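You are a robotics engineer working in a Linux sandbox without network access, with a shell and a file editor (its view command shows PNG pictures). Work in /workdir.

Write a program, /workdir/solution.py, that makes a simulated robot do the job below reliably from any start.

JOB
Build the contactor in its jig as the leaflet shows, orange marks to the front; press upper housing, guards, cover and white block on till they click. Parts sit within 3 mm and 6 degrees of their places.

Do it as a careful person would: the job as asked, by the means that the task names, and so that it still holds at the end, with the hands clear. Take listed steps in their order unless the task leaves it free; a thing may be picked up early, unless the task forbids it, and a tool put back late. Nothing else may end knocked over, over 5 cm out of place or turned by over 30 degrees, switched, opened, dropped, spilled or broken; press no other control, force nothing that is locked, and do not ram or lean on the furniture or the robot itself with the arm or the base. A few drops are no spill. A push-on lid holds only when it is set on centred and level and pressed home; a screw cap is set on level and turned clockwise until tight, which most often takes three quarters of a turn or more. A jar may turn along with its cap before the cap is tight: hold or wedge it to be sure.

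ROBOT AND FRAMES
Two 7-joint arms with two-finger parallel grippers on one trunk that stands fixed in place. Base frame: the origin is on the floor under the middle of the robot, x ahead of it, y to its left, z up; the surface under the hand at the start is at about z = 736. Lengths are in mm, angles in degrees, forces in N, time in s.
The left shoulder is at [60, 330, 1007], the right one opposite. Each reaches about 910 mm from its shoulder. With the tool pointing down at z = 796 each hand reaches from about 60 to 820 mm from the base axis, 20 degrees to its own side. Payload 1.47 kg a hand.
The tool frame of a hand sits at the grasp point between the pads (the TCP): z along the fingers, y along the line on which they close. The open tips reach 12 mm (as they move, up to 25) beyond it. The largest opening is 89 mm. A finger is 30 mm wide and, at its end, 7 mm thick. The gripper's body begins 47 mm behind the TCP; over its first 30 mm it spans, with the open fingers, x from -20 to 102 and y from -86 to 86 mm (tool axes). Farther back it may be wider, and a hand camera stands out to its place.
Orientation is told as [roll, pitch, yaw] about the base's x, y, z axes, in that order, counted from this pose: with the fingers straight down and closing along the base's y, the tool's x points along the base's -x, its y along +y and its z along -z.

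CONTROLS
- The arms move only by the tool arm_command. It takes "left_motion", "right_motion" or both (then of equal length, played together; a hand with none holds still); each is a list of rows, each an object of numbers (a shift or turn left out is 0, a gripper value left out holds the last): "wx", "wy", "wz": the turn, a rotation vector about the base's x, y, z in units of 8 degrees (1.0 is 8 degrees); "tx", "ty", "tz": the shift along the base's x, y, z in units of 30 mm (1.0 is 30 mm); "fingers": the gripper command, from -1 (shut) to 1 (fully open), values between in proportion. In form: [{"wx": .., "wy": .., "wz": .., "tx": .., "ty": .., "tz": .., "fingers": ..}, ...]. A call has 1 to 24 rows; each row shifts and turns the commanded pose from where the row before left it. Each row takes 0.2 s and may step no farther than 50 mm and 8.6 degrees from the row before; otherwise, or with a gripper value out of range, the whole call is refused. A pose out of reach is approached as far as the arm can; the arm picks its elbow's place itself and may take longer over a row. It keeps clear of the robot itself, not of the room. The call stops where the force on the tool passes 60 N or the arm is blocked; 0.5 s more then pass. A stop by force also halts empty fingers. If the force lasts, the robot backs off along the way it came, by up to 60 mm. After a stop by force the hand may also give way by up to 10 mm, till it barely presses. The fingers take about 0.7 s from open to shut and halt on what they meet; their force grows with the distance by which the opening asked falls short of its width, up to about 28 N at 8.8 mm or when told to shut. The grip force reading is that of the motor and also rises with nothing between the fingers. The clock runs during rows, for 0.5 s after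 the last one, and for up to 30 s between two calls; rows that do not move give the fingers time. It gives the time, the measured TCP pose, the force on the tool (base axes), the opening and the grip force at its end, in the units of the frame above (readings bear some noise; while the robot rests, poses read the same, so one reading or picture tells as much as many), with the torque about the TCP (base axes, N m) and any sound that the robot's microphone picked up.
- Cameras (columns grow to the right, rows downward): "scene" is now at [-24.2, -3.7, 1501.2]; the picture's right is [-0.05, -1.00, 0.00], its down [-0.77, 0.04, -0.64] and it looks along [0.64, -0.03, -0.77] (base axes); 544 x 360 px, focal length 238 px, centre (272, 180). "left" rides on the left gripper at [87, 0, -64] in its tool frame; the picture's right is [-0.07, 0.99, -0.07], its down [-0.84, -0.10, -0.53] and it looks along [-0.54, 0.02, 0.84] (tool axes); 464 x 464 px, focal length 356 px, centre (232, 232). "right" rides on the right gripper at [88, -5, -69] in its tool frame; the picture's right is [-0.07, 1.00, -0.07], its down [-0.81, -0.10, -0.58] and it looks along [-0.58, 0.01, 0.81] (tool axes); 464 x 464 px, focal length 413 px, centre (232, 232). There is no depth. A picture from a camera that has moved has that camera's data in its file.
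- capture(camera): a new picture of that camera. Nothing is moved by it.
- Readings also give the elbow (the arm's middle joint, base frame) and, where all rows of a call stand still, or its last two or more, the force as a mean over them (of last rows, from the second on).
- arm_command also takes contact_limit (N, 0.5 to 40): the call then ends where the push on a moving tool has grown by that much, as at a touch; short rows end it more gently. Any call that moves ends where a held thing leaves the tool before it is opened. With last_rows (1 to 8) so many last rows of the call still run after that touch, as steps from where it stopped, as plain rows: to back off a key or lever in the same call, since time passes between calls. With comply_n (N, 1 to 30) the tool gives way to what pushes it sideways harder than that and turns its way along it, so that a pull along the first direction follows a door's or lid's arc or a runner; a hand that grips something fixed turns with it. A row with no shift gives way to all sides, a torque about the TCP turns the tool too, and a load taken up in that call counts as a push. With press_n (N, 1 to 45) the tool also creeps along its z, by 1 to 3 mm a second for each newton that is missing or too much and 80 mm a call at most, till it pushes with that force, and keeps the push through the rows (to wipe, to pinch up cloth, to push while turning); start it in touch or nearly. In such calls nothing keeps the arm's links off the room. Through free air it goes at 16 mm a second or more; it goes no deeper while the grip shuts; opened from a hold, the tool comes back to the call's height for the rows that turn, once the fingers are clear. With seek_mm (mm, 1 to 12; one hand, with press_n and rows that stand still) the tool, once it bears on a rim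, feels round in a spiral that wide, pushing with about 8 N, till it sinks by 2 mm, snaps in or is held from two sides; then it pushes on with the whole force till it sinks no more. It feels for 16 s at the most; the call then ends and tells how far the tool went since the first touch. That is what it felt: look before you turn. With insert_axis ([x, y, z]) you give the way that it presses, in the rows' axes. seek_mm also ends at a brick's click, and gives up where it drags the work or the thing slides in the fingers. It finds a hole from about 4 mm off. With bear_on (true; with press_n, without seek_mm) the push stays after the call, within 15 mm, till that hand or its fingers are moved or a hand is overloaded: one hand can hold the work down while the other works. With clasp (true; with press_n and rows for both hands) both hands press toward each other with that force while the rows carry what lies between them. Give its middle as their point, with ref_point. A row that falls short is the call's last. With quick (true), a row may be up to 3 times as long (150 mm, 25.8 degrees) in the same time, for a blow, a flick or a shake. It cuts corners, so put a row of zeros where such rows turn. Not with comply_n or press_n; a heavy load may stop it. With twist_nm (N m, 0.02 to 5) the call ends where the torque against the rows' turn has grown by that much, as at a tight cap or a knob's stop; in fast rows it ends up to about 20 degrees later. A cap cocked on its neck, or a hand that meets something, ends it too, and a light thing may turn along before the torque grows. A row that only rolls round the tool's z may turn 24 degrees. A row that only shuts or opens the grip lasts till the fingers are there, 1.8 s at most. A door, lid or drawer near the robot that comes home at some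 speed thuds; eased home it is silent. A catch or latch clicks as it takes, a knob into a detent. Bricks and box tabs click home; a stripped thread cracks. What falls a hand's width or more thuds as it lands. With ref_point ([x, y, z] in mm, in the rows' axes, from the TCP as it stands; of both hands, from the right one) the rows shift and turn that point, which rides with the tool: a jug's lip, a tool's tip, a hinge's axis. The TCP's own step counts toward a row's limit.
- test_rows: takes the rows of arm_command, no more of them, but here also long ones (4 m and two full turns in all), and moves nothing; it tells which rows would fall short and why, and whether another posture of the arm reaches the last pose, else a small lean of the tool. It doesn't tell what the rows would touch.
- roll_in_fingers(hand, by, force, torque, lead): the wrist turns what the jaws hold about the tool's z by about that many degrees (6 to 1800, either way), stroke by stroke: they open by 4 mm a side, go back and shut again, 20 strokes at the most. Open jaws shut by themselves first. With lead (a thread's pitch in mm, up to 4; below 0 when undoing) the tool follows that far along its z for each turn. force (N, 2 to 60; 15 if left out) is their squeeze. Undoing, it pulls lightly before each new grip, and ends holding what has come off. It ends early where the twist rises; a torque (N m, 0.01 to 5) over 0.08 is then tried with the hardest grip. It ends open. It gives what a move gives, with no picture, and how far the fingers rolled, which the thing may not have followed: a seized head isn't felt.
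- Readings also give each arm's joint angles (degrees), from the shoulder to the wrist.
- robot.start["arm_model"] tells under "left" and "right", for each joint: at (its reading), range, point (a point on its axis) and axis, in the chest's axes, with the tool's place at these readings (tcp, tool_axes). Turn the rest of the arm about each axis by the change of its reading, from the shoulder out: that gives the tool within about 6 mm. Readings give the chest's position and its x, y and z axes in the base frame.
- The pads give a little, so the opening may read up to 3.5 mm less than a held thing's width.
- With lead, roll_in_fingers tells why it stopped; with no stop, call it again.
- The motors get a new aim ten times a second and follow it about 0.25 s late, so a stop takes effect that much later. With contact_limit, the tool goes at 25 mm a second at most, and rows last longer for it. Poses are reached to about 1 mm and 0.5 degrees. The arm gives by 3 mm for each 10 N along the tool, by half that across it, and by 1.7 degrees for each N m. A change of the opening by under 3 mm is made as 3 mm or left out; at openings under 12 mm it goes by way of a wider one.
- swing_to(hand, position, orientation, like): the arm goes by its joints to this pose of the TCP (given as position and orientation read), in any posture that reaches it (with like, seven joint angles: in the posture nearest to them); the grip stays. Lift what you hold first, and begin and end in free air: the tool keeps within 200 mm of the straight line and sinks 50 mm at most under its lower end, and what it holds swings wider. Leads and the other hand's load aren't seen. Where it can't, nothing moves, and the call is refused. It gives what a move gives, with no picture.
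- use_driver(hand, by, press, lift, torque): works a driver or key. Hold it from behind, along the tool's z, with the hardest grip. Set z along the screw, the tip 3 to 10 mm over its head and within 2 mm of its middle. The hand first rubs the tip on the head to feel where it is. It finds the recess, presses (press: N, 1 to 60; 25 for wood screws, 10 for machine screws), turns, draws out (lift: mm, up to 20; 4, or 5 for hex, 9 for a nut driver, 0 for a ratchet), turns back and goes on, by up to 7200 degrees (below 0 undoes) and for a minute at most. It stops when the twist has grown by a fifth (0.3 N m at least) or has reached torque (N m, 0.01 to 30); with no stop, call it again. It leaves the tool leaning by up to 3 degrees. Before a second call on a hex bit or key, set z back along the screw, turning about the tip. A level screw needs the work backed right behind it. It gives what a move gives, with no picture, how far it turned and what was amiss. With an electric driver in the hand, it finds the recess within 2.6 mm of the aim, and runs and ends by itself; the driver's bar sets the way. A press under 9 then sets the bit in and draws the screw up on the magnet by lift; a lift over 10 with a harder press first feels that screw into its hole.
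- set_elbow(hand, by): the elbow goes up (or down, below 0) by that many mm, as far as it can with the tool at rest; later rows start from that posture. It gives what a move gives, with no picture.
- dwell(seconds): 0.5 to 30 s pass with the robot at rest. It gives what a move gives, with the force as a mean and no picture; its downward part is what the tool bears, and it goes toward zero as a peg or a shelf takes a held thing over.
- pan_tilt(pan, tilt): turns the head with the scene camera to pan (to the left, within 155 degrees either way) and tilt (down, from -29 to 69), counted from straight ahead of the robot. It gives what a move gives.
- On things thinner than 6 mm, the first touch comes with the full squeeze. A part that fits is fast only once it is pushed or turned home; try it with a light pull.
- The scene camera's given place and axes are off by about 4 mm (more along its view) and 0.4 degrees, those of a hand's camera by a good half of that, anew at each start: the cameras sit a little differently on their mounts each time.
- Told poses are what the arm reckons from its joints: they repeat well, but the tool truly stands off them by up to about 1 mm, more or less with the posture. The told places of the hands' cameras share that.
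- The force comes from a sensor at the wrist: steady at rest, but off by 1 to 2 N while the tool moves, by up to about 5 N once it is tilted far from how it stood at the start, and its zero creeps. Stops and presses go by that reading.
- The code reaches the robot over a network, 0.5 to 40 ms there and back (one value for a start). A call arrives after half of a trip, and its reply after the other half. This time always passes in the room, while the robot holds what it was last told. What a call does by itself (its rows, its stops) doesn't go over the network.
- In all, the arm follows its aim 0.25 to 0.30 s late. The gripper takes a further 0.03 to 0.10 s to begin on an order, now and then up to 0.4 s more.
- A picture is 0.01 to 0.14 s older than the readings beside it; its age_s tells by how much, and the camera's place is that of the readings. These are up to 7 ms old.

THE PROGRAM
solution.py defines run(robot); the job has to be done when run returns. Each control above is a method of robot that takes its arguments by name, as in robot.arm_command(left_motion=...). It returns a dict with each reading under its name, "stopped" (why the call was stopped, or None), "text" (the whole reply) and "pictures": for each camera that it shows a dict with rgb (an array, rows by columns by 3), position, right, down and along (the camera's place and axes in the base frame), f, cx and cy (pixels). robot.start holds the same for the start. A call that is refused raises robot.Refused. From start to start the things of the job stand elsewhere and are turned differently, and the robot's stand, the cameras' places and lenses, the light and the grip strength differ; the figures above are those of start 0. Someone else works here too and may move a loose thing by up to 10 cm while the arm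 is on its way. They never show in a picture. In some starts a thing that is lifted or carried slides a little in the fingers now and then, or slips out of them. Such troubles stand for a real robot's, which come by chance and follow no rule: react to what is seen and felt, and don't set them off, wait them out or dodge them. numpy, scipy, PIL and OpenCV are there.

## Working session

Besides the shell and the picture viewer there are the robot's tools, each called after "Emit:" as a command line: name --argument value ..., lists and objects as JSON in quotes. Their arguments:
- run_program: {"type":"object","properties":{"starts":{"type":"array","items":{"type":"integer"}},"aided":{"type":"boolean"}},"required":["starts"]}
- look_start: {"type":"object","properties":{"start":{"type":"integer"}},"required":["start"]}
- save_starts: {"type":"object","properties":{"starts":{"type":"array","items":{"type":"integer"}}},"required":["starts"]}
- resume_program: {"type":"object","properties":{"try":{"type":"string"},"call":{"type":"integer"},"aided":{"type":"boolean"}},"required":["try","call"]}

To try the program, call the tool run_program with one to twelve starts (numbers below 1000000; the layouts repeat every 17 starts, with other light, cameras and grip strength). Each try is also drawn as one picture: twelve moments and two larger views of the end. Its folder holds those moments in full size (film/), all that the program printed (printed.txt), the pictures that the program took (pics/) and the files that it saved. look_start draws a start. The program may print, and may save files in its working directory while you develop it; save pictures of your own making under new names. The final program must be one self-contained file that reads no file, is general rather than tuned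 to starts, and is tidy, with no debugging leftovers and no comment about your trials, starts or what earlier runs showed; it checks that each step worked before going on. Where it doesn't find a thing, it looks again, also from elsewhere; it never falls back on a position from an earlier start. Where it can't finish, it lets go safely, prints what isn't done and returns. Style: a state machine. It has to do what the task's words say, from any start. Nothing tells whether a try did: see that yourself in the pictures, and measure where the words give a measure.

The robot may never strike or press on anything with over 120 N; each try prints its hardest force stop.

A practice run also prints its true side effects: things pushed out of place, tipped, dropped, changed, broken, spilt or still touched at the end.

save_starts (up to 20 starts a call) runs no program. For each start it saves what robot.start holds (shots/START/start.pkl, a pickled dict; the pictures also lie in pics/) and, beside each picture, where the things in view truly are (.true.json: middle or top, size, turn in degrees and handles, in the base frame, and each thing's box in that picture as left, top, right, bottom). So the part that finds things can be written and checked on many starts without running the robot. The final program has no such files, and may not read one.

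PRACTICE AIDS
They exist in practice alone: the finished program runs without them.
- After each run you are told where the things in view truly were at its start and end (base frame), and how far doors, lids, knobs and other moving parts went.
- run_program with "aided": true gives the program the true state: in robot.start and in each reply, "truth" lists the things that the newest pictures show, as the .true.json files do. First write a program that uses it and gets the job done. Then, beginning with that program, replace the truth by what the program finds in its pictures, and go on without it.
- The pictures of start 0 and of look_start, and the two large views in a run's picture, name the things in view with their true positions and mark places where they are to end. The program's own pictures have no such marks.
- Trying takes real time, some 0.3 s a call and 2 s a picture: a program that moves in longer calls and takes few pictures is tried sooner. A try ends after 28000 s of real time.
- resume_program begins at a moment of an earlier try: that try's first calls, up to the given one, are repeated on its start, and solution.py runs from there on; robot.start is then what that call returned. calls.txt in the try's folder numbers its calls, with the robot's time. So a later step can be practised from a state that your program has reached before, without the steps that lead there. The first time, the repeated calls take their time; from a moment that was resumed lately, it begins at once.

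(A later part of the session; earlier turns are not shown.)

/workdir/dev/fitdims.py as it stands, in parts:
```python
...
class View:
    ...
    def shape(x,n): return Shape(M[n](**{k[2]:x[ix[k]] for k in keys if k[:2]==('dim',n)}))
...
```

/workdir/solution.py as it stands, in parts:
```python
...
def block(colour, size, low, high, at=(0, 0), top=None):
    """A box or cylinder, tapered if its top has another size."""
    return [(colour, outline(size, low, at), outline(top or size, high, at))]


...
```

Emit:
run_program --starts '[3,7,11]' --aided true

```text
start 3: the program ran to its end; ended at 69 s after 40 calls; force stops 0; side effects: none; picture: runs/007_start3/film.png
truly, at the start (base frame, mm): lower housing middle [599.0, -321.0, 757.0], turned -65.0 degrees; laminated core middle [698.0, -345.0, 759.0], turned 168.0 degrees; contactor coil middle [695.0, -270.0, 758.0], turned -19.0 degrees; return spring middle [715.0, -238.0, 768.0], turned 93.0 degrees; return spring middle [716.0, -171.0, 768.0], turned -143.0 degrees; armature middle [571.0, -227.0, 764.0], turned -159.0 degrees; contact bridge middle [750.0, 129.0, 752.0], turned 55.0 degrees; contact bridge middle [746.0, 188.0, 752.0], turned -98.0 degrees; contact bridge middle [704.0, 212.0, 752.0], turned 24.0 degrees; upper housing middle [629.0, 128.0, 771.0], turned -79.0 degrees; terminal guard middle [682.0, 308.0, 756.0], turned 56.0 degrees; terminal guard middle [641.0, 260.0, 756.0], turned -66.0 degrees; arc cover middle [575.0, 234.0, 763.0], turned -57.0 degrees; auxiliary block middle [693.0, 152.0, 757.0], turned -108.0 degrees; top parts tray middle [659.0, 206.0, 746.0], turned 110.0 degrees; magnet parts tray middle [650.0, -274.0, 749.0], turned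 96.0 degrees
truly, at the end (base frame, mm): lower housing middle [599.0, -321.0, 757.0], turned -65.0 degrees; laminated core middle [698.0, -345.0, 759.0], turned 168.0 degrees; contactor coil middle [695.0, -270.0, 758.0], turned -19.0 degrees; armature middle [571.0, -227.0, 764.0], turned -159.0 degrees; contact bridge middle [750.0, 129.0, 752.0], turned 55.0 degrees; contact bridge middle [746.0, 188.0, 752.0], turned -98.0 degrees; contact bridge middle [704.0, 212.0, 752.0], turned 24.0 degrees; upper housing middle [629.0, 128.0, 771.0], turned -79.0 degrees; terminal guard middle [682.0, 308.0, 756.0], turned 56.0 degrees; terminal guard middle [641.0, 260.0, 756.0], turned -66.0 degrees; arc cover middle [575.0, 234.0, 763.0], turned -57.0 degrees; auxiliary block middle [693.0, 152.0, 757.0], turned -108.0 degrees
.3  32.3  80.  -68.1] 125
jig right 49.7 [622.3 -22.7 859.5] [ 68.7  38.3 -46.5 101.1  42.1  38.2 -73.7] 132
jig right 54.9 [634.8 -87.7 863.5] [ 74.   55.2 -71.   94.5  61.3  63.6  72.4] 286
tray right 57.3 [ 662.9 -365.7  976.3] [ 41.6  48.6 -73.9  77.4  46.3  86.5  54.6] 260
tray right 63.5 [ 625.5 -152.1  976.8] [ 51.9  31.3 -46.8  82.8  23.   75.8 -93.4] 100
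tray right 66.3 [ 542.5 -240.8  968. ] [  49.6    5.   -40.5  112.3    3.8   63.7 -159.6] 23

start 7: the program ran to its end; ended at 71 s after 41 calls; force stops 0; side effects: none; picture: runs/007_start7/film.png
truly, at the start (base frame, mm): lower housing middle [728.0, -138.0, 756.0], turned 110.0 degrees; laminated core middle [619.0, -193.0, 758.0], turned 159.0 degrees; contactor coil middle [666.0, -224.0, 757.0], turned -36.0 degrees; return spring middle [691.0, -254.0, 767.0], turned -3.0 degrees; armature middle [769.0, -228.0, 762.0], turned 136.0 degrees; contact bridge middle [444.0, 298.0, 751.0], turned 68.0 degrees; contact bridge middle [474.0, 231.0, 751.0], turned 17.0 degrees; contact bridge middle [498.0, 190.0, 751.0], turned -35.0 degrees; upper housing middle [587.0, 299.0, 770.0], turned -69.0 degrees; terminal guard middle [537.0, 156.0, 755.0], turned 92.0 degrees; terminal guard middle [564.0, 162.0, 755.0], turned -90.0 degrees; arc cover middle [652.0, 187.0, 762.0], turned -13.0 degrees; auxiliary block middle [521.0, 272.0, 756.0], turned 131.0 degrees; top parts tray middle [562.0, 235.0, 745.0], turned -64.0 degrees
truly, at the end (base frame, mm): lower housing middle [728.0, -138.0, 756.0], turned 110.0 degrees; laminated core middle [619.0, -193.0, 758.0], turned 159.0 degrees; contactor coil middle [666.0, -224.0, 757.0], turned -36.0 degrees; armature middle [769.0, -228.0, 762.0], turned 136.0 degrees; contact bridge middle [444.0, 298.0, 751.0], turned 68.0 degrees; contact bridge middle [474.0, 231.0, 751.0], turned 17.0 degrees; contact bridge middle [498.0, 190.0, 751.0], turned -35.0 degrees; upper housing middle [587.0, 299.0, 770.0], turned -69.0 degrees; terminal guard middle [537.0, 156.0, 755.0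], turned 92.0 degrees; terminal guard middle [564.0, 162.0, 755.0], turned -90.0 degrees; arc cover middle [652.0, 187.0, 762.0], turned -13.0 degrees; auxiliary block middle [521.0, 272.0, 756.0], turned 131.0 degrees
   9.3  86.1 -81. ] 99
SHORT
jig right 51.5 [660.2  66.3 857.2] [ 45.   44.5 -16.   78.3  15.6  41.2 -56.6] 132
jig right 56.7 [662.3  -9.7 855.6] [ 57.6  50.  -44.4  78.1  40.3  57.1  85.6] 287
tray right 59.3 [ 705.2 -325.3  968.4] [ 27.5  45.  -47.9  63.9  32.   83.2  64.2] 259
tray right 65.5 [684.2 -95.3 967.5] [ 28.4  44.6 -15.2  53.4  10.7  83.  -84.8] 100
tray right 68.3 [ 589.4 -182.8  959.3] [  23.1   15.8   -8.5   98.3    2.4   66.2 -157.1] 25

start 11: the program ran to its end; ended at 66 s after 40 calls; force stops 0; side effects: none; picture: runs/007_start11/film.png
truly, at the start (base frame, mm): lower housing middle [599.0, -277.0, 761.0], turned -81.0 degrees; laminated core middle [704.0, -320.0, 764.0], turned 126.0 degrees; contactor coil middle [681.0, -247.0, 763.0], turned 98.0 degrees; return spring middle [689.0, -205.0, 772.0], turned -154.0 degrees; return spring middle [674.0, -158.0, 772.0], turned -116.0 degrees; armature middle [563.0, -195.0, 768.0], turned -135.0 degrees; contact bridge middle [689.0, 231.0, 756.0], turned -54.0 degrees; contact bridge middle [648.0, 297.0, 756.0], turned -4.0 degrees; contact bridge middle [657.0, 351.0, 756.0], turned -170.0 degrees; upper housing middle [540.0, 253.0, 775.0], turned -79.0 degrees; terminal guard middle [589.0, 413.0, 761.0], turned -65.0 degrees; terminal guard middle [573.0, 377.0, 761.0], turned -51.0 degrees; arc cover middle [493.0, 348.0, 767.0], turned -49.0 degrees; auxiliary block middle [605.0, 284.0, 761.0], turned -116.0 degrees; magnet parts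 tray middle [639.0, -238.0, 754.0], turned 95.0 degrees; top parts tray middle [582.0, 315.0, 751.0], turned 115.0 degrees
truly, at the end (base frame, mm): lower housing middle [599.0, -277.0, 761.0], turned -81.0 degrees; laminated core middle [704.0, -320.0, 764.0], turned 126.0 degrees; contactor coil middle [681.0, -247.0, 763.0], turned 98.0 degrees; armature middle [563.0, -195.0, 768.0], turned -135.0 degrees; contact bridge middle [689.0, 231.0, 756.0], turned -54.0 degrees; contact bridge middle [648.0, 297.0, 756.0], turned -4.0 degrees; contact bridge middle [657.0, 351.0, 756.0], turned -170.0 degrees; upper housing middle [540.0, 253.0, 775.0], turned -79.0 degrees; terminal guard middle [589.0, 413.0, 761.0], turned -65.0 degrees; terminal guard middle [573.0, 377.0, 761.0], turned -51.0 degrees; arc cover middle [493.0, 348.0, 767.0], turned -49.0 degrees; auxiliary block middle [605.0, 284.0, 761.0], turned -116.0 degrees; top parts tray middle [582.0, 315.0, 751.0], turned 115.0 degrees
9.6  29.8  93.7 -62.7] 122
jig right 46.9 [612.5  31.8 865.9] [ 66.3  38.4 -39.8  95.9  36.2  39.  -71.2] 131
jig right 52.0 [629.4   6.9 874. ] [ 72.4  54.6 -63.4  83.   54.9  64.2  79.9] 288
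tray right 54.5 [ 647.9 -318.5  996.2] [ 48.6  43.7 -73.5  80.1  41.5  86.   58.3] 262
tray right 60.6 [ 615.3 -162.3  996.5] [ 49.9  26.2 -42.9  84.5  18.   76.2 -93.6] 98
tray right 63.3 [ 557.9 -229.   987.2] [  44.1    7.8  -34.6  105.7    4.9   67.8 -161.6] 22
```

```bash
cd /workdir; ls -l --time-style=full-iso runs/007_start*/film.png
python3 - <<'E'
import pickle,numpy as np,cv2
rows=[]
for s in (3,7):
    r=pickle.load(open(f'runs/007_start{s}/survey.pkl','rb'))
    a=[cv2.resize(v[3]['rgb'][::-1,::-1,::-1],(232,232),interpolation=cv2.INTER_AREA) for v in r['views']]
    rows+= [np.hstack(a[:8]),np.hstack(a[8:])]
sc=np.hstack([pickle.load(open(f'runs/007_start{s}/survey.pkl','rb'))['scene']['rgb'][...,::-1] for s in (3,7,11)])
rows.append(np.pad(sc,((0,0),(0,232*8-sc.shape[1]),(0,0))))
cv2.imwrite('view/s.png',np.vstack(rows))
E
```

```text
-rw-r--r-- 1 agent agent 1421000 1970-01-01 00:00:00.000000000 +0000 runs/007_start11/film.png
-rw-r--r-- 1 agent agent 1404828 1970-01-01 00:00:00.000000000 +0000 runs/007_start3/film.png
-rw-r--r-- 1 agent agent 1416318 1970-01-01 00:00:00.000000000 +0000 runs/007_start7/film.png
```

View /workdir/view/s.png

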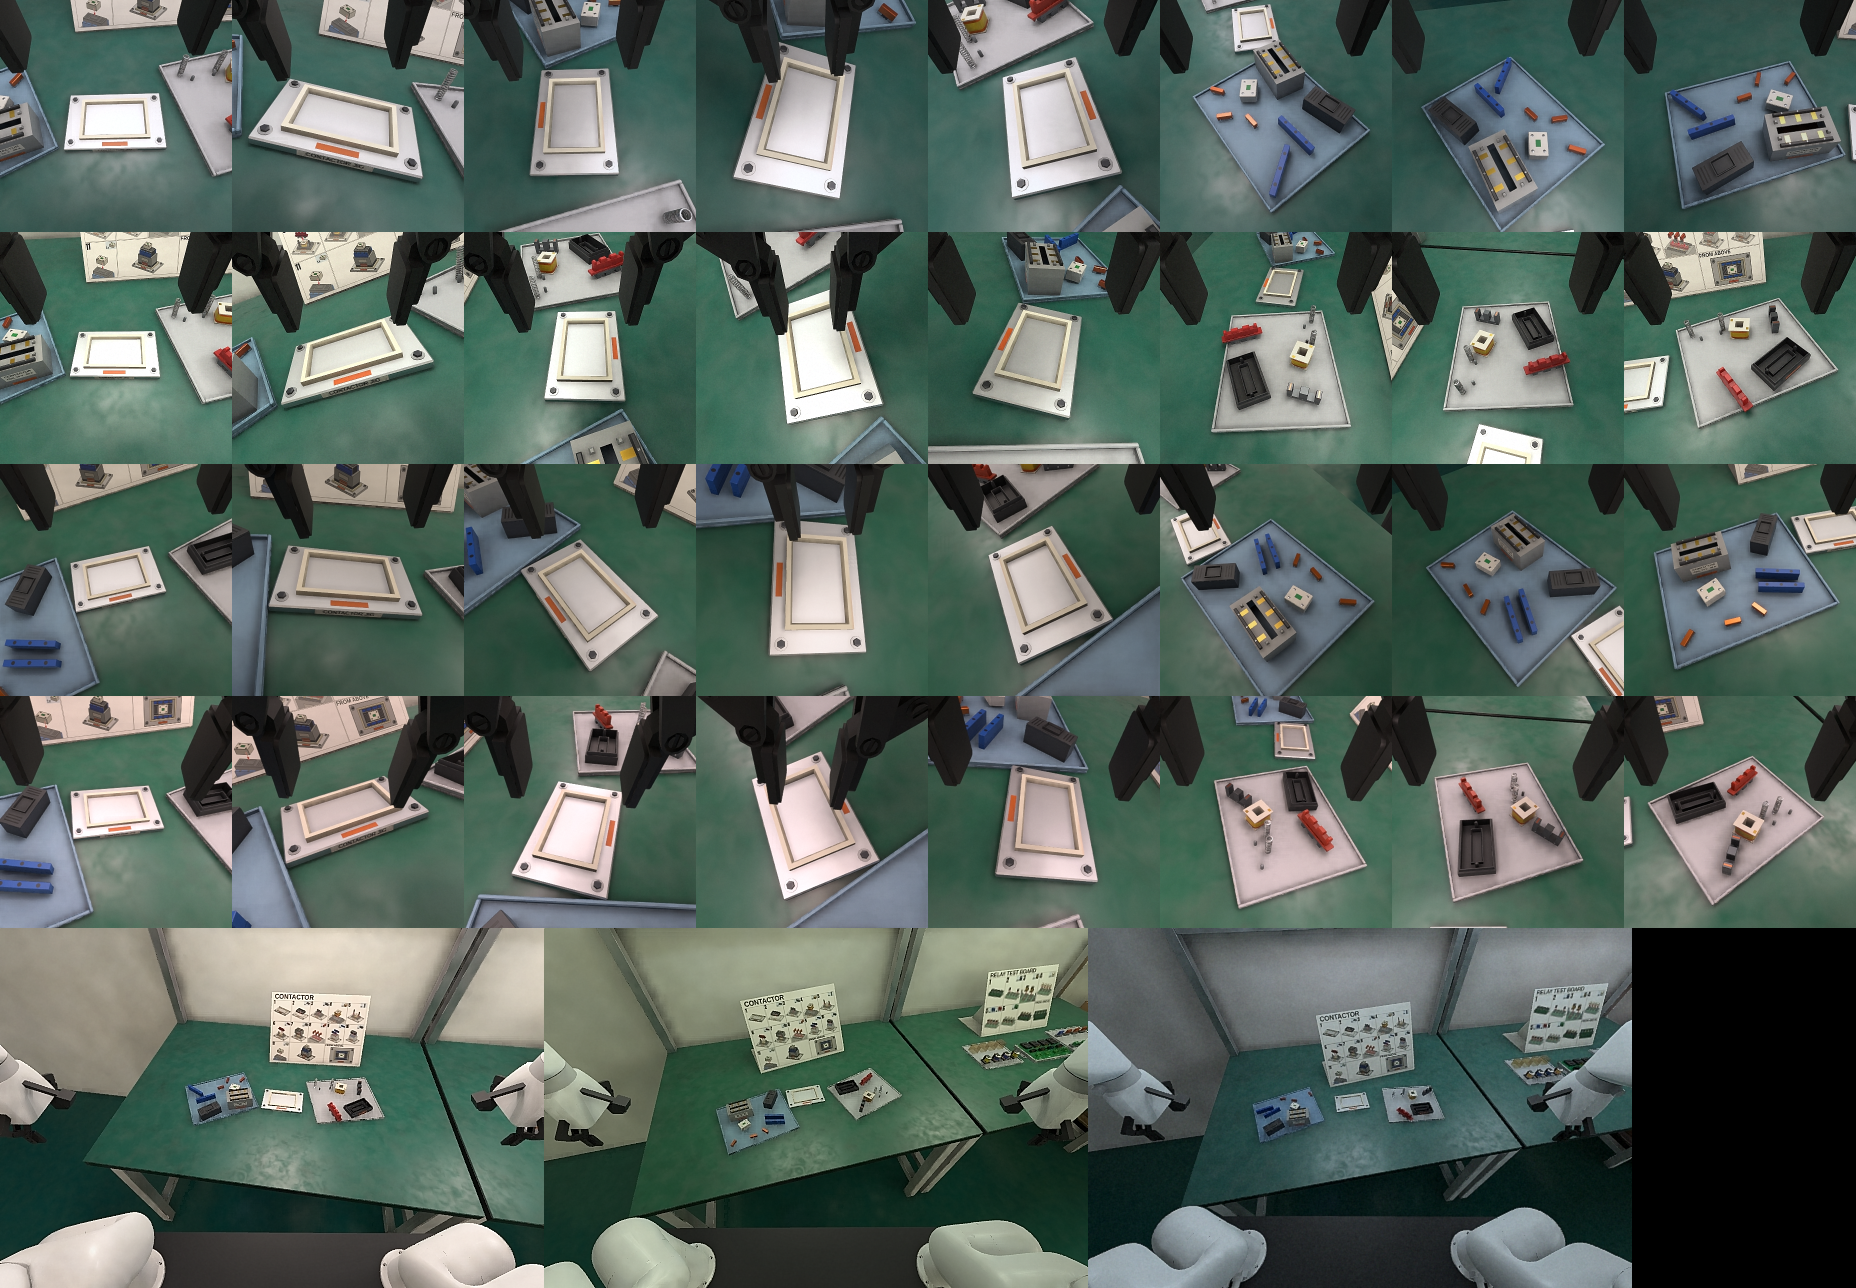

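Emit:
run_program --starts '[17,18,19,21,22,23,25,9,27,29,32,33]' --aided true

```text
start 17: the program ran to its end; ended at 66 s after 40 calls; force stops 0; side effects: none; picture: runs/008_start17/film.png
truly, at the start (base frame, mm): lower housing middle [660.0, 318.0, 752.0], turned 77.0 degrees; laminated core middle [559.0, 378.0, 754.0], turned 132.0 degrees; contactor coil middle [574.0, 312.0, 753.0], turned -26.0 degrees; return spring middle [531.0, 275.0, 763.0], turned -123.0 degrees; return spring middle [545.0, 233.0, 763.0], turned -85.0 degrees; armature middle [675.0, 203.0, 758.0], turned -68.0 degrees; contact bridge middle [523.0, -205.0, 746.0], turned 86.0 degrees; contact bridge middle [541.0, -247.0, 746.0], turned 39.0 degrees; contact bridge middle [559.0, -300.0, 746.0], turned -117.0 degrees; upper housing middle [667.0, -189.0, 766.0], turned 109.0 degrees; terminal guard middle [604.0, -370.0, 750.0], turned 153.0 degrees; terminal guard middle [644.0, -321.0, 750.0], turned -2.0 degrees; arc cover middle [700.0, -285.0, 758.0], turned 161.0 degrees; auxiliary block middle [572.0, -223.0, 751.0], turned 123.0 degrees; top parts tray middle [631.0, -259.0, 740.0], turned -63.0 degrees; magnet parts tray middle [615.0, 286.0, 743.0], turned -101.0 degrees
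truly, at the end (base frame, mm): lower housing middle [660.0, 318.0, 752.0], turned 77.0 degrees; laminated core middle [559.0, 378.0, 754.0], turned 132.0 degrees; contactor coil middle [574.0, 312.0, 753.0], turned -26.0 degrees; return spring middle [531.0, 275.0, 763.0], turned -123.0 degrees; return spring middle [545.0, 233.0, 763.0], turned -85.0 degrees; armature middle [675.0, 203.0, 758.0], turned -68.0 degrees; upper housing middle [667.0, -189.0, 766.0], turned 109.0 degrees; terminal guard middle [604.0, -370.0, 750.0], turned 153.0 degrees; terminal guard middle [644.0, -321.0, 750.0], turned -2.0 degrees; arc cover middle [700.0, -285.0, 758.0], turned 161.0 degrees; auxiliary block middle [572.0, -223.0, 751.0], turned 123.0 degrees
80.   94.4 -49.4] 99
SHORT
jig right 46.8 [599.5   8.9 864.1] [154.5 -76.4 -90.1  98.2 -89.1  74.8  -6.4] 131
jig right 52.0 [625.  -16.7 874.5] [158.9 -70.4 -95.   86.1 -75.6  78.4 143.2] 288
tray right 54.6 [ 627.2 -357.8  986.2] [123.1 -62.9 -82.6  85.1 -63.1  98.8 116.6] 262
tray right 60.7 [ 594.9 -200.8  985.9] [139.1 -74.5 -70.7  89.4 -73.9 108.7 -41.7] 98
tray right 63.5 [ 536.8 -268.3  976.5] [ 124.6  -84.2  -61.9  106.8  -75.3  114.4 -109.5] 22

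start 18: the program ran to its end; ended at 67 s after 40 calls; force stops 0; side effects: none; picture: runs/008_start18/film.png
truly, at the start (base frame, mm): lower housing middle [635.0, 379.0, 752.0], turned 96.0 degrees; laminated core middle [523.0, 442.0, 755.0], turned 0.0 degrees; contactor coil middle [534.0, 383.0, 754.0], turned 175.0 degrees; return spring middle [502.0, 318.0, 764.0], turned -106.0 degrees; return spring middle [518.0, 262.0, 764.0], turned 46.0 degrees; armature middle [630.0, 296.0, 759.0], turned 21.0 degrees; contact bridge middle [526.0, -61.0, 746.0], turned 156.0 degrees; contact bridge middle [555.0, -81.0, 746.0], turned -60.0 degrees; contact bridge middle [555.0, -122.0, 746.0], turned 23.0 degrees; upper housing middle [686.0, -38.0, 767.0], turned 111.0 degrees; terminal guard middle [607.0, -214.0, 751.0], turned 53.0 degrees; terminal guard middle [655.0, -183.0, 751.0], turned -112.0 degrees; arc cover middle [715.0, -155.0, 759.0], turned 101.0 degrees; auxiliary block middle [604.0, -99.0, 752.0], turned -25.0 degrees; magnet parts tray middle [579.0, 350.0, 744.0], turned -97.0 degrees; top parts tray middle [639.0, -124.0, 741.0], turned -72.0 degrees
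truly, at the end (base frame, mm): lower housing middle [635.0, 379.0, 752.0], turned 96.0 degrees; laminated core middle [523.0, 442.0, 755.0], turned 0.0 degrees; contactor coil middle [534.0, 383.0, 754.0], turned 175.0 degrees; return spring middle [502.0, 318.0, 764.0], turned -106.0 degrees; return spring middle [518.0, 262.0, 764.0], turned 46.0 degrees; armature middle [630.0, 296.0, 759.0], turned 21.0 degrees; upper housing middle [686.0, -38.0, 767.0], turned 111.0 degrees; terminal guard middle [607.0, -214.0, 751.0], turned 53.0 degrees; terminal guard middle [655.0, -183.0, 751.0], turned -112.0 degrees; arc cover middle [715.0, -155.0, 759.0], turned 101.0 degrees; auxiliary block middle [604.0, -99.0, 752.0], turned -25.0 degrees; magnet parts tray middle [579.0, 350.0, 744.0], turned -97.0 degrees
  20.   89.3 -76. ] 107
SHORT
jig right 47.0 [596.5  93.4 868.4] [ 62.8  39.4 -30.7  89.6  28.4  39.6 -66. ] 131
jig right 52.2 [619.6  86.9 881.5] [ 68.5  56.2 -55.4  69.6  49.1  66.4  86.6] 289
tray right 54.7 [ 651.1 -184.7  995.5] [ 53.3  42.5 -63.7  73.4  37.4  85.6  63.8] 264
tray right 60.8 [588.5 -69.6 995.7] [ 51.2  26.  -32.8  82.   14.1  76.1 -92.4] 96
tray right 63.7 [ 559.3 -136.3  986.4] [  44.8   12.9  -26.4   99.2    6.3   69.1 -163.3] 21

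start 19: the program ran to its end; ended at 68 s after 40 calls; force stops 0; side effects: none; picture: runs/008_start19/film.png
truly, at the start (base frame, mm): lower housing middle [653.0, -327.0, 756.0], turned -95.0 degrees; laminated core middle [504.0, -342.0, 759.0], turned 62.0 degrees; contactor coil middle [540.0, -365.0, 758.0], turned 164.0 degrees; return spring middle [524.0, -462.0, 767.0], turned -36.0 degrees; return spring middle [561.0, -466.0, 767.0], turned -83.0 degrees; armature middle [674.0, -441.0, 763.0], turned 99.0 degrees; contact bridge middle [506.0, 203.0, 751.0], turned -57.0 degrees; contact bridge middle [496.0, 148.0, 751.0], turned -96.0 degrees; contact bridge middle [496.0, 111.0, 751.0], turned 86.0 degrees; upper housing middle [636.0, 148.0, 770.0], turned 109.0 degrees; terminal guard middle [516.0, 12.0, 755.0], turned 31.0 degrees; terminal guard middle [572.0, 39.0, 755.0], turned 89.0 degrees; arc cover middle [639.0, 17.0, 763.0], turned -90.0 degrees; auxiliary block middle [567.0, 128.0, 756.0], turned -163.0 degrees; top parts tray middle [583.0, 95.0, 745.0], turned -90.0 degrees; magnet parts tray middle [592.0, -396.0, 748.0], turned -85.0 degrees
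truly, at the end (base frame, mm): lower housing middle [653.0, -327.0, 756.0], turned -95.0 degrees; laminated core middle [504.0, -342.0, 759.0], turned 62.0 degrees; contactor coil middle [540.0, -365.0, 758.0], turned 164.0 degrees; return spring middle [524.0, -462.0, 767.0], turned -36.0 degrees; armature middle [674.0, -441.0, 763.0], turned 99.0 degrees; contact bridge middle [506.0, 203.0, 751.0], turned -57.0 degrees; contact bridge middle [496.0, 148.0, 751.0], turned -96.0 degrees; contact bridge middle [496.0, 111.0, 751.0], turned 86.0 degrees; upper housing middle [636.0, 148.0, 770.0], turned 109.0 degrees; terminal guard middle [516.0, 12.0, 755.0], turned 31.0 degrees; terminal guard middle [572.0, 39.0, 755.0], turned 89.0 degrees; arc cover middle [639.0, 17.0, 763.0], turned -90.0 degrees; auxiliary block middle [567.0, 128.0, 756.0], turned -163.0 degrees; magnet parts tray middle [592.0, -396.0, 748.0], turned -85.0 degrees
2.2  75.9 -80.1] 123
jig right 48.2 [ 595.  -146.4  865.6] [ 82.5  37.8 -69.1 117.7  56.7  40.7 -86.6] 131
jig right 53.4 [ 590.6 -180.   870.1] [ 83.1  60.5 -86.5 111.6  70.5  69.4  65.5] 288
tray right 56.1 [ 567.7 -477.7  989.4] [ 48.5  49.8 -93.2  97.   49.7  87.6  48. ] 261
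tray right 62.3 [ 609.6 -316.6  989.5] [ 51.8  26.2 -62.4  93.9  24.1  74.6 -97.7] 98
tray right 65.1 [ 524.5 -351.4  980.6] [  58.3   -3.1  -60.   116.5   -2.7   64.9 -153.7] 24

start 21: the program ran to its end; ended at 67 s after 40 calls; force stops 0; side effects: none; picture: runs/008_start21/film.png
truly, at the start (base frame, mm): lower housing middle [663.0, 313.0, 750.0], turned -100.0 degrees; laminated core middle [553.0, 334.0, 753.0], turned 115.0 degrees; contactor coil middle [576.0, 252.0, 752.0], turned 56.0 degrees; return spring middle [576.0, 205.0, 762.0], turned -69.0 degrees; return spring middle [586.0, 181.0, 762.0], turned 159.0 degrees; armature middle [698.0, 192.0, 757.0], turned -88.0 degrees; contact bridge middle [548.0, -139.0, 745.0], turned 175.0 degrees; contact bridge middle [548.0, -200.0, 745.0], turned 135.0 degrees; contact bridge middle [584.0, -251.0, 745.0], turned 77.0 degrees; upper housing middle [681.0, -143.0, 765.0], turned 111.0 degrees; terminal guard middle [619.0, -316.0, 749.0], turned -10.0 degrees; terminal guard middle [638.0, -289.0, 749.0], turned -10.0 degrees; arc cover middle [732.0, -258.0, 757.0], turned -48.0 degrees; auxiliary block middle [614.0, -155.0, 750.0], turned -79.0 degrees; magnet parts tray middle [630.0, 261.0, 742.0], turned -85.0 degrees; top parts tray middle [646.0, -224.0, 739.0], turned -71.0 degrees
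truly, at the end (base frame, mm): lower housing middle [663.0, 313.0, 750.0], turned -100.0 degrees; laminated core middle [553.0, 334.0, 753.0], turned 115.0 degrees; contactor coil middle [576.0, 252.0, 752.0], turned 56.0 degrees; return spring middle [576.0, 205.0, 762.0], turned -69.0 degrees; return spring middle [586.0, 181.0, 762.0], turned 159.0 degrees; armature middle [698.0, 192.0, 757.0], turned -88.0 degrees; upper housing middle [681.0, -143.0, 765.0], turned 111.0 degrees; terminal guard middle [619.0, -316.0, 749.0], turned -10.0 degrees; terminal guard middle [638.0, -289.0, 749.0], turned -10.0 degrees; arc cover middle [732.0, -258.0, 757.0], turned -48.0 degrees; auxiliary block middle [614.0, -155.0, 750.0], turned -79.0 degrees
1.5  46.1  94.3 -63.8] 124
jig right 47.9 [621.6  26.9 859. ] [ 75.4  48.5 -55.7  92.8  53.9  46.8 -78.6] 132
jig right 53.1 [646.6 -23.3 865.6] [ 72.4  63.5 -73.7  81.8  66.2  71.2  75.4] 287
tray right 55.6 [ 667.1 -321.8  972.6] [ 46.2  54.1 -79.8  75.9  52.7  90.2  53.5] 261
tray right 61.7 [ 609.9 -135.6  972.4] [ 60.4  32.4 -55.   86.3  27.2  75.5 -97.2] 99
tray right 64.5 [ 547.1 -224.9  964.2] [  61.5    9.1  -52.1  110.4    8.2   64.3 -164.2] 22

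start 22: the program ran to its end; ended at 66 s after 40 calls; force stops 0; side effects: none; picture: runs/008_start22/film.png
truly, at the start (base frame, mm): lower housing middle [540.0, -313.0, 759.0], turned 95.0 degrees; laminated core middle [632.0, -367.0, 761.0], turned 101.0 degrees; contactor coil middle [616.0, -290.0, 760.0], turned -151.0 degrees; return spring middle [656.0, -253.0, 769.0], turned 110.0 degrees; return spring middle [632.0, -187.0, 769.0], turned -62.0 degrees; armature middle [540.0, -212.0, 765.0], turned 143.0 degrees; contact bridge middle [538.0, 356.0, 754.0], turned -94.0 degrees; contact bridge middle [560.0, 303.0, 754.0], turned 49.0 degrees; contact bridge middle [552.0, 256.0, 754.0], turned 133.0 degrees; upper housing middle [689.0, 278.0, 773.0], turned 80.0 degrees; terminal guard middle [530.0, 185.0, 758.0], turned -44.0 degrees; terminal guard middle [599.0, 181.0, 758.0], turned 107.0 degrees; arc cover middle [671.0, 168.0, 765.0], turned 160.0 degrees; auxiliary block middle [619.0, 318.0, 759.0], turned 54.0 degrees; magnet parts tray middle [586.0, -282.0, 751.0], turned 88.0 degrees; top parts tray middle [612.0, 256.0, 748.0], turned -100.0 degrees
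truly, at the end (base frame, mm): lower housing middle [540.0, -313.0, 759.0], turned 95.0 degrees; laminated core middle [632.0, -367.0, 761.0], turned 101.0 degrees; contactor coil middle [616.0, -290.0, 760.0], turned -151.0 degrees; armature middle [540.0, -212.0, 765.0], turned 143.0 degrees; contact bridge middle [538.0, 356.0, 754.0], turned -94.0 degrees; contact bridge middle [560.0, 303.0, 754.0], turned 49.0 degrees; contact bridge middle [552.0, 256.0, 754.0], turned 133.0 degrees; upper housing middle [689.0, 278.0, 773.0], turned 80.0 degrees; terminal guard middle [530.0, 185.0, 758.0], turned -44.0 degrees; terminal guard middle [599.0, 181.0, 758.0], turned 107.0 degrees; arc cover middle [671.0, 168.0, 765.0], turned 160.0 degrees; auxiliary block middle [619.0, 318.0, 759.0], turned 54.0 degrees; magnet parts tray middle [586.0, -282.0, 751.0], turned 88.0 degrees
.8  15.4  71.2 -63.1] 125
jig right 47.0 [598.  -28.9 853.8] [ 53.8  27.4 -26.  109.4  20.6  28.9 -61.2] 132
jig right 52.2 [631.5 -78.8 864.1] [ 67.4  43.5 -55.8  95.8  45.6  53.9  79.7] 287
tray right 54.6 [ 625.3 -372.3  978.9] [ 45.6  34.3 -66.5  89.8  32.1  77.2  59.7] 260
tray right 60.7 [ 570.4 -183.7  978.9] [ 47.7  13.5 -35.3 100.9   8.3  68.2 -85.7] 100
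tray right 63.5 [ 506.  -272.7  970.8] [  41.8   -4.8  -33.4  120.8   -3.2   63.1 -155.9] 22

start 23: the program ran to its end; ended at 66 s after 40 calls; force stops 0; side effects: none; picture: runs/008_start23/film.png
truly, at the start (base frame, mm): lower housing middle [401.0, -280.0, 763.0], turned 70.0 degrees; laminated core middle [520.0, -345.0, 765.0], turned -90.0 degrees; contactor coil middle [529.0, -282.0, 764.0], turned 102.0 degrees; return spring middle [562.0, -248.0, 774.0], turned -51.0 degrees; return spring middle [565.0, -217.0, 774.0], turned 74.0 degrees; armature middle [471.0, -171.0, 770.0], turned 19.0 degrees; contact bridge middle [566.0, 96.0, 757.0], turned 140.0 degrees; contact bridge middle [597.0, 114.0, 757.0], turned -150.0 degrees; contact bridge middle [587.0, 182.0, 757.0], turned -138.0 degrees; upper housing middle [483.0, 194.0, 777.0], turned -123.0 degrees; terminal guard middle [641.0, 243.0, 762.0], turned 18.0 degrees; terminal guard middle [606.0, 256.0, 762.0], turned 24.0 degrees; arc cover middle [520.0, 295.0, 769.0], turned -127.0 degrees; auxiliary block middle [554.0, 148.0, 762.0], turned 83.0 degrees; magnet parts tray middle [494.0, -259.0, 754.0], turned 54.0 degrees; top parts tray middle [552.0, 204.0, 752.0], turned 63.0 degrees
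truly, at the end (base frame, mm): lower housing middle [401.0, -280.0, 763.0], turned 70.0 degrees; laminated core middle [520.0, -345.0, 765.0], turned -90.0 degrees; contactor coil middle [529.0, -282.0, 764.0], turned 102.0 degrees; return spring middle [562.0, -248.0, 774.0], turned -51.0 degrees; armature middle [471.0, -171.0, 770.0], turned 19.0 degrees; contact bridge middle [566.0, 96.0, 757.0], turned 140.0 degrees; contact bridge middle [597.0, 114.0, 757.0], turned -150.0 degrees; contact bridge middle [587.0, 182.0, 757.0], turned -138.0 degrees; upper housing middle [483.0, 194.0, 777.0], turned -123.0 degrees; terminal guard middle [641.0, 243.0, 762.0], turned 18.0 degrees; terminal guard middle [606.0, 256.0, 762.0], turned 24.0 degrees; arc cover middle [520.0, 295.0, 769.0], turned -127.0 degrees; auxiliary block middle [554.0, 148.0, 762.0], turned 83.0 degrees; magnet parts tray middle [494.0, -259.0, 754.0], turned 54.0 degrees
 -71.1] 123
jig right 46.9 [568.9 -38.2 868.2] [ 73.   25.7 -45.3 115.5  33.1  31.1 -71.7] 131
jig right 52.1 [554.5 -80.4 868.4] [ 90.8  45.7 -75.8 112.2  56.8  56.8  71.4] 288
tray right 54.4 [ 478.7 -350.8  994.4] [  97.7   34.1 -114.   122.1   32.    75.5   51.1] 258
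tray right 60.5 [ 490.1 -167.   994.5] [ 135.     6.7 -116.6  115.6    6.2   67.4  -83.8] 101
tray right 63.3 [ 405.7 -223.   986.2] [ 154.6   27.9 -143.3  134.8   17.6   68.9 -168.4] 27

start 25: the program ran to its end; ended at 67 s after 40 calls; force stops 0; side effects: none; picture: runs/008_start25/film.png
truly, at the start (base frame, mm): lower housing middle [496.0, -374.0, 755.0], turned -82.0 degrees; laminated core middle [604.0, -347.0, 757.0], turned 41.0 degrees; contactor coil middle [575.0, -307.0, 756.0], turned -10.0 degrees; return spring middle [557.0, -262.0, 766.0], turned -63.0 degrees; return spring middle [546.0, -206.0, 766.0], turned 27.0 degrees; armature middle [458.0, -295.0, 761.0], turned -147.0 degrees; contact bridge middle [631.0, 83.0, 750.0], turned -43.0 degrees; contact bridge middle [648.0, 127.0, 750.0], turned -4.0 degrees; contact bridge middle [652.0, 206.0, 750.0], turned -86.0 degrees; upper housing middle [497.0, 170.0, 769.0], turned -107.0 degrees; terminal guard middle [652.0, 245.0, 754.0], turned -176.0 degrees; terminal guard middle [584.0, 268.0, 754.0], turned -155.0 degrees; arc cover middle [503.0, 283.0, 762.0], turned -124.0 degrees; auxiliary block middle [558.0, 155.0, 755.0], turned -1.0 degrees; top parts tray middle [571.0, 205.0, 744.0], turned 80.0 degrees; magnet parts tray middle [528.0, -321.0, 747.0], turned 107.0 degrees
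truly, at the end (base frame, mm): lower housing middle [496.0, -374.0, 755.0], turned -82.0 degrees; laminated core middle [604.0, -347.0, 757.0], turned 41.0 degrees; contactor coil middle [575.0, -307.0, 756.0], turned -10.0 degrees; armature middle [458.0, -295.0, 761.0], turned -147.0 degrees; contact bridge middle [631.0, 83.0, 750.0], turned -43.0 degrees; contact bridge middle [648.0, 127.0, 750.0], turned -4.0 degrees; contact bridge middle [652.0, 206.0, 750.0], turned -86.0 degrees; upper housing middle [497.0, 170.0, 769.0], turned -107.0 degrees; terminal guard middle [652.0, 245.0, 754.0], turned -176.0 degrees; terminal guard middle [584.0, 268.0, 754.0], turned -155.0 degrees; arc cover middle [503.0, 283.0, 762.0], turned -124.0 degrees; auxiliary block middle [558.0, 155.0, 755.0], turned -1.0 degrees; magnet parts tray middle [528.0, -321.0, 747.0], turned 107.0 degrees
ig right 47.4 [580.4 -68.9 862.3] [ 153.7  -31.9 -123.1  115.2  -47.1   35.5  -16.8] 131
jig right 52.6 [611.9 -87.7 876.9] [ 160.7  -34.4 -129.2  102.1  -35.5   48.9  130.9] 288
tray right 55.0 [ 553.4 -357.   994.6] [ 113.7   -8.6 -113.4  108.    -8.3   68.7   88.2] 262
tray right 61.1 [ 507.7 -221.4  994.6] [ 122.     7.7 -111.4  115.3    7.7   67.7  -87.3] 99
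tray right 63.9 [ 463.5 -288.1  984.7] [ 137.    18.6 -135.8  127.3   14.2   66.8 -171. ] 21

start 9: the program ran to its end; ended at 67 s after 40 calls; force stops 0; side effects: none; picture: runs/008_start9/film.png
truly, at the start (base frame, mm): lower housing middle [622.0, -207.0, 749.0], turned 108.0 degrees; laminated core middle [545.0, -214.0, 751.0], turned 143.0 degrees; contactor coil middle [541.0, -302.0, 750.0], turned -82.0 degrees; return spring middle [581.0, -325.0, 760.0], turned 150.0 degrees; armature middle [673.0, -352.0, 755.0], turned -87.0 degrees; contact bridge middle [404.0, 305.0, 743.0], turned 134.0 degrees; contact bridge middle [441.0, 280.0, 743.0], turned -43.0 degrees; contact bridge middle [424.0, 245.0, 743.0], turned 43.0 degrees; upper housing middle [545.0, 325.0, 762.0], turned -64.0 degrees; terminal guard middle [451.0, 183.0, 748.0], turned -37.0 degrees; terminal guard middle [520.0, 194.0, 748.0], turned -71.0 degrees; arc cover middle [585.0, 217.0, 755.0], turned -88.0 degrees; auxiliary block middle [491.0, 282.0, 748.0], turned 18.0 degrees; magnet parts tray middle [609.0, -286.0, 740.0], turned -73.0 degrees; top parts tray middle [512.0, 249.0, 738.0], turned -79.0 degrees; leaflet middle [895.0, -85.0, 866.0], turned -81.0 degrees
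truly, at the end (base frame, mm): lower housing middle [622.0, -207.0, 749.0], turned 108.0 degrees; laminated core middle [545.0, -214.0, 751.0], turned 143.0 degrees; contactor coil middle [541.0, -302.0, 750.0], turned -82.0 degrees; armature middle [673.0, -352.0, 755.0], turned -87.0 degrees; contact bridge middle [404.0, 305.0, 743.0], turned 134.0 degrees; contact bridge middle [441.0, 280.0, 743.0], turned -43.0 degrees; contact bridge middle [424.0, 245.0, 743.0], turned 43.0 degrees; upper housing middle [545.0, 325.0, 762.0], turned -64.0 degrees; terminal guard middle [451.0, 183.0, 748.0], turned -37.0 degrees; terminal guard middle [520.0, 194.0, 748.0], turned -71.0 degrees; arc cover middle [585.0, 217.0, 755.0], turned -88.0 degrees; auxiliary block middle [491.0, 282.0, 748.0], turned 18.0 degrees; top parts tray middle [512.0, 249.0, 738.0], turned -79.0 degrees
 right 47.4 [593.  -31.3 863.9] [ 35.9  23.   -6.8 111.    3.7  28.3 -51. ] 131
jig right 52.6 [567.8 -94.9 859.3] [ 61.2  22.8 -38.8 114.8  23.4  39.1  90.6] 287
tray right 55.2 [ 587.3 -400.7  967.9] [ 38.9  18.2 -52.9 101.8  15.7  67.6  66.9] 258
tray right 61.4 [ 626.4 -179.2  967.9] [ 29.   23.7 -17.6  86.7   7.3  70.9 -84.1] 101
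tray right 64.2 [ 515.4 -234.9  959. ] [ 2.390e+01 -3.000e-01 -1.210e+01  1.186e+02 -1.000e-01  6.170e+01
 -1.526e+02] 27

start 27: the program ran to its end; ended at 68 s after 40 calls; force stops 0; side effects: none; picture: runs/008_start27/film.png
truly, at the start (base frame, mm): lower housing middle [666.0, 368.0, 751.0], turned -69.0 degrees; laminated core middle [545.0, 371.0, 754.0], turned -74.0 degrees; contactor coil middle [578.0, 288.0, 753.0], turned 38.0 degrees; return spring middle [596.0, 254.0, 763.0], turned 58.0 degrees; return spring middle [566.0, 222.0, 763.0], turned -1.0 degrees; armature middle [715.0, 245.0, 758.0], turned -35.0 degrees; contact bridge middle [558.0, -122.0, 746.0], turned 167.0 degrees; contact bridge middle [570.0, -171.0, 746.0], turned 53.0 degrees; contact bridge middle [555.0, -223.0, 746.0], turned 27.0 degrees; upper housing middle [714.0, -165.0, 766.0], turned -92.0 degrees; terminal guard middle [587.0, -300.0, 751.0], turned -123.0 degrees; terminal guard middle [633.0, -296.0, 751.0], turned 91.0 degrees; arc cover middle [699.0, -304.0, 758.0], turned -39.0 degrees; auxiliary block middle [641.0, -183.0, 751.0], turned 48.0 degrees; top parts tray middle [649.0, -236.0, 741.0], turned -89.0 degrees; magnet parts tray middle [633.0, 311.0, 743.0], turned -75.0 degrees
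truly, at the end (base frame, mm): lower housing middle [666.0, 368.0, 751.0], turned -69.0 degrees; laminated core middle [545.0, 371.0, 754.0], turned -74.0 degrees; contactor coil middle [578.0, 288.0, 753.0], turned 38.0 degrees; return spring middle [596.0, 254.0, 763.0], turned 58.0 degrees; return spring middle [566.0, 222.0, 763.0], turned -1.0 degrees; armature middle [715.0, 245.0, 758.0], turned -35.0 degrees; upper housing middle [714.0, -165.0, 766.0], turned -92.0 degrees; terminal guard middle [587.0, -300.0, 751.0], turned -123.0 degrees; terminal guard middle [633.0, -296.0, 751.0], turned 91.0 degrees; arc cover middle [699.0, -304.0, 758.0], turned -39.0 degrees; auxiliary block middle [641.0, -183.0, 751.0], turned 48.0 degrees
0.9  29.2  81.9 -69. ] 122
jig right 48.2 [583.3  36.8 865.4] [ 72.4  35.7 -43.2 101.6  38.1  37.5 -73.4] 131
jig right 53.5 [608.2  30.4 878.3] [ 77.2  55.7 -66.8  84.1  57.1  66.   79.6] 289
tray right 56.1 [ 656.7 -275.9  990.3] [ 50.6  46.8 -73.9  77.2  44.5  87.3  59.3] 264
tray right 62.4 [ 608.9 -151.3  991. ] [ 52.8  26.2 -44.7  86.2  18.7  75.2 -95.2] 97
tray right 65.2 [ 571.6 -215.6  981.3] [  46.6   12.   -37.3  102.6    7.9   67.8 -164.7] 21

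start 29: the program ran to its end; ended at 68 s after 40 calls; force stops 0; side effects: none; picture: runs/008_start29/film.png
truly, at the start (base frame, mm): lower housing middle [575.0, -296.0, 765.0], turned -103.0 degrees; laminated core middle [683.0, -357.0, 768.0], turned -179.0 degrees; contactor coil middle [677.0, -264.0, 767.0], turned -99.0 degrees; return spring middle [701.0, -213.0, 776.0], turned 146.0 degrees; return spring middle [694.0, -191.0, 776.0], turned 153.0 degrees; armature middle [596.0, -192.0, 772.0], turned 35.0 degrees; contact bridge middle [649.0, 225.0, 760.0], turned -51.0 degrees; contact bridge middle [677.0, 275.0, 760.0], turned -16.0 degrees; contact bridge middle [670.0, 312.0, 760.0], turned 148.0 degrees; upper housing middle [546.0, 236.0, 779.0], turned -78.0 degrees; terminal guard middle [645.0, 373.0, 764.0], turned -36.0 degrees; terminal guard middle [607.0, 360.0, 764.0], turned -19.0 degrees; arc cover middle [517.0, 367.0, 771.0], turned -66.0 degrees; auxiliary block middle [602.0, 269.0, 765.0], turned -83.0 degrees; magnet parts tray middle [644.0, -249.0, 757.0], turned 74.0 degrees; top parts tray middle [592.0, 303.0, 754.0], turned 102.0 degrees
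truly, at the end (base frame, mm): lower housing middle [575.0, -296.0, 765.0], turned -103.0 degrees; laminated core middle [683.0, -357.0, 768.0], turned -179.0 degrees; contactor coil middle [677.0, -264.0, 767.0], turned -99.0 degrees; armature middle [596.0, -192.0, 772.0], turned 35.0 degrees; contact bridge middle [649.0, 225.0, 760.0], turned -51.0 degrees; contact bridge middle [677.0, 275.0, 760.0], turned -16.0 degrees; contact bridge middle [670.0, 312.0, 760.0], turned 148.0 degrees; upper housing middle [546.0, 236.0, 779.0], turned -78.0 degrees; terminal guard middle [645.0, 373.0, 764.0], turned -36.0 degrees; terminal guard middle [607.0, 360.0, 764.0], turned -19.0 degrees; arc cover middle [517.0, 367.0, 771.0], turned -66.0 degrees; auxiliary block middle [602.0, 269.0, 765.0], turned -83.0 degrees; top parts tray middle [592.0, 303.0, 754.0], turned 102.0 degrees
.3  83.7 -75.2] 122
jig right 48.4 [585.9   7.1 864.5] [ 84.3  44.5 -61.8 103.4  56.2  45.2 -84.1] 130
jig right 53.6 [590.5  -9.2 872.7] [ 85.4  62.6 -80.1  94.1  68.8  71.4  72.7] 289
tray right 56.5 [ 634.1 -347.4 1001.5] [ 50.9  50.8 -86.   82.6  50.8  91.6  53.3] 262
tray right 62.7 [ 643.2 -199.5 1000.9] [  50.9   35.9  -56.5   77.1   29.5   82.2 -100. ] 97
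tray right 65.5 [ 575.9 -245.   991.8] [  54.2   13.6  -49.9  101.4   11.3   69.9 -164.5] 24

start 32: the program ran to its end; ended at 68 s after 40 calls; force stops 0; side effects: none; picture: runs/008_start32/film.png
truly, at the start (base frame, mm): lower housing middle [579.0, -292.0, 763.0], turned 131.0 degrees; laminated core middle [487.0, -310.0, 765.0], turned 53.0 degrees; contactor coil middle [522.0, -357.0, 764.0], turned -86.0 degrees; return spring middle [541.0, -427.0, 774.0], turned -157.0 degrees; return spring middle [570.0, -445.0, 774.0], turned 102.0 degrees; armature middle [644.0, -375.0, 769.0], turned -151.0 degrees; contact bridge middle [652.0, 296.0, 757.0], turned -38.0 degrees; contact bridge middle [613.0, 273.0, 757.0], turned -175.0 degrees; contact bridge middle [579.0, 261.0, 757.0], turned -124.0 degrees; upper housing middle [678.0, 166.0, 777.0], turned -156.0 degrees; terminal guard middle [526.0, 214.0, 762.0], turned 165.0 degrees; terminal guard middle [531.0, 154.0, 762.0], turned 31.0 degrees; arc cover middle [570.0, 116.0, 769.0], turned 41.0 degrees; auxiliary block middle [629.0, 210.0, 762.0], turned 12.0 degrees; top parts tray middle [600.0, 183.0, 752.0], turned -150.0 degrees; magnet parts tray middle [564.0, -358.0, 755.0], turned -61.0 degrees
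truly, at the end (base frame, mm): lower housing middle [579.0, -292.0, 763.0], turned 131.0 degrees; laminated core middle [487.0, -310.0, 765.0], turned 53.0 degrees; contactor coil middle [522.0, -357.0, 764.0], turned -86.0 degrees; armature middle [644.0, -375.0, 769.0], turned -151.0 degrees; contact bridge middle [652.0, 296.0, 757.0], turned -38.0 degrees; contact bridge middle [613.0, 273.0, 757.0], turned -175.0 degrees; contact bridge middle [579.0, 261.0, 757.0], turned -124.0 degrees; upper housing middle [678.0, 166.0, 777.0], turned -156.0 degrees; terminal guard middle [526.0, 214.0, 762.0], turned 165.0 degrees; terminal guard middle [531.0, 154.0, 762.0], turned 31.0 degrees; arc cover middle [570.0, 116.0, 769.0], turned 41.0 degrees; auxiliary block middle [629.0, 210.0, 762.0], turned 12.0 degrees; magnet parts tray middle [564.0, -358.0, 755.0], turned -61.0 degrees
23
jig right 48.0 [601.2 -96.8 868.2] [ 150.4  -33.3 -121.9  113.1  -47.9   37.8  -16.5] 132
jig right 53.2 [ 612.  -132.6  877. ] [ 157.4  -29.6 -132.1  106.6  -30.1   46.   127.4] 288
tray right 55.9 [ 557.8 -447.9 1002.5] [ 117.8  -10.8 -126.9  102.8   -9.3   70.9   87.8] 261
tray right 62.0 [ 574.1 -285.1 1002.4] [118.1 -27.2 -99.3 100.8 -27.8  76.  -60.8] 99
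tray right 64.9 [ 496.1 -333.5  993.3] [  90.9  -44.2  -71.4  117.5  -41.6   82.1 -122.9] 24

start 33: the program ran to its end; ended at 66 s after 40 calls; force stops 0; side effects: none; picture: runs/008_start33/film.png
truly, at the start (base frame, mm): lower housing middle [562.0, -234.0, 759.0], turned 105.0 degrees; laminated core middle [487.0, -162.0, 761.0], turned 146.0 degrees; contactor coil middle [454.0, -254.0, 760.0], turned 105.0 degrees; return spring middle [417.0, -267.0, 770.0], turned -58.0 degrees; return spring middle [419.0, -350.0, 770.0], turned -157.0 degrees; armature middle [524.0, -340.0, 765.0], turned -58.0 degrees; contact bridge middle [543.0, 418.0, 753.0], turned 162.0 degrees; contact bridge middle [531.0, 369.0, 753.0], turned -58.0 degrees; contact bridge middle [501.0, 338.0, 753.0], turned -126.0 degrees; upper housing middle [652.0, 326.0, 773.0], turned 48.0 degrees; terminal guard middle [462.0, 271.0, 758.0], turned -120.0 degrees; terminal guard middle [533.0, 269.0, 758.0], turned 77.0 degrees; arc cover middle [589.0, 222.0, 765.0], turned -90.0 degrees; auxiliary block middle [575.0, 351.0, 758.0], turned -168.0 degrees; top parts tray middle [579.0, 298.0, 747.0], turned -118.0 degrees; magnet parts tray middle [506.0, -265.0, 750.0], turned -106.0 degrees
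truly, at the end (base frame, mm): lower housing middle [562.0, -234.0, 759.0], turned 105.0 degrees; laminated core middle [487.0, -162.0, 761.0], turned 146.0 degrees; contactor coil middle [454.0, -254.0, 760.0], turned 105.0 degrees; armature middle [524.0, -340.0, 765.0], turned -58.0 degrees; contact bridge middle [543.0, 418.0, 753.0], turned 162.0 degrees; contact bridge middle [531.0, 369.0, 753.0], turned -58.0 degrees; contact bridge middle [501.0, 338.0, 753.0], turned -126.0 degrees; upper housing middle [652.0, 326.0, 773.0], turned 48.0 degrees; terminal guard middle [462.0, 271.0, 758.0], turned -120.0 degrees; terminal guard middle [533.0, 269.0, 758.0], turned 77.0 degrees; arc cover middle [589.0, 222.0, 765.0], turned -90.0 degrees; auxiliary block middle [575.0, 351.0, 758.0], turned -168.0 degrees; magnet parts tray middle [506.0, -265.0, 750.0], turned -106.0 degrees; top parts tray middle [579.0, 298.0, 747.0], turned -118.0 degrees
 -66. ] 124
jig right 46.8 [522.1 -11.7 860.7] [ 66.   17.7 -31.5 122.7  18.5  25.  -61.2] 132
jig right 51.9 [532.5 -53.2 865.3] [ 89.5  33.1 -65.3 115.6  43.9  46.6  77.7] 287
tray right 54.5 [ 502.6 -348.   983.4] [  99.7   20.2 -109.5  119.8   20.5   68.4   61.3] 258
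tray right 60.6 [ 475.7 -163.3  983.8] [ 142.4    8.7 -123.3  119.2    7.8   65.9  -84.1] 102
tray right 63.4 [ 403.2 -237.8  975.6] [ 154.6   28.3 -144.7  137.3   17.4   67.1 -170.3] 25
```

```bash
cd /workdir; ls runs; grep -c SHORT runs/008*/printed.txt
```

```text
002_start1
003_start9
004_start0
006_start0
007_start11
007_start3
007_start7
008_start17
008_start18
008_start19
008_start21
008_start22
008_start23
008_start25
008_start27
008_start29
008_start32
008_start33
008_start9
runs/008_start17/printed.txt:1
runs/008_start18/printed.txt:1
runs/008_start19/printed.txt:1
runs/008_start21/printed.txt:1
runs/008_start22/printed.txt:0
runs/008_start23/printed.txt:1
runs/008_start25/printed.txt:1
runs/008_start27/printed.txt:1
runs/008_start29/printed.txt:0
runs/008_start32/printed.txt:1
runs/008_start33/printed.txt:0
runs/008_start9/printed.txt:0
```

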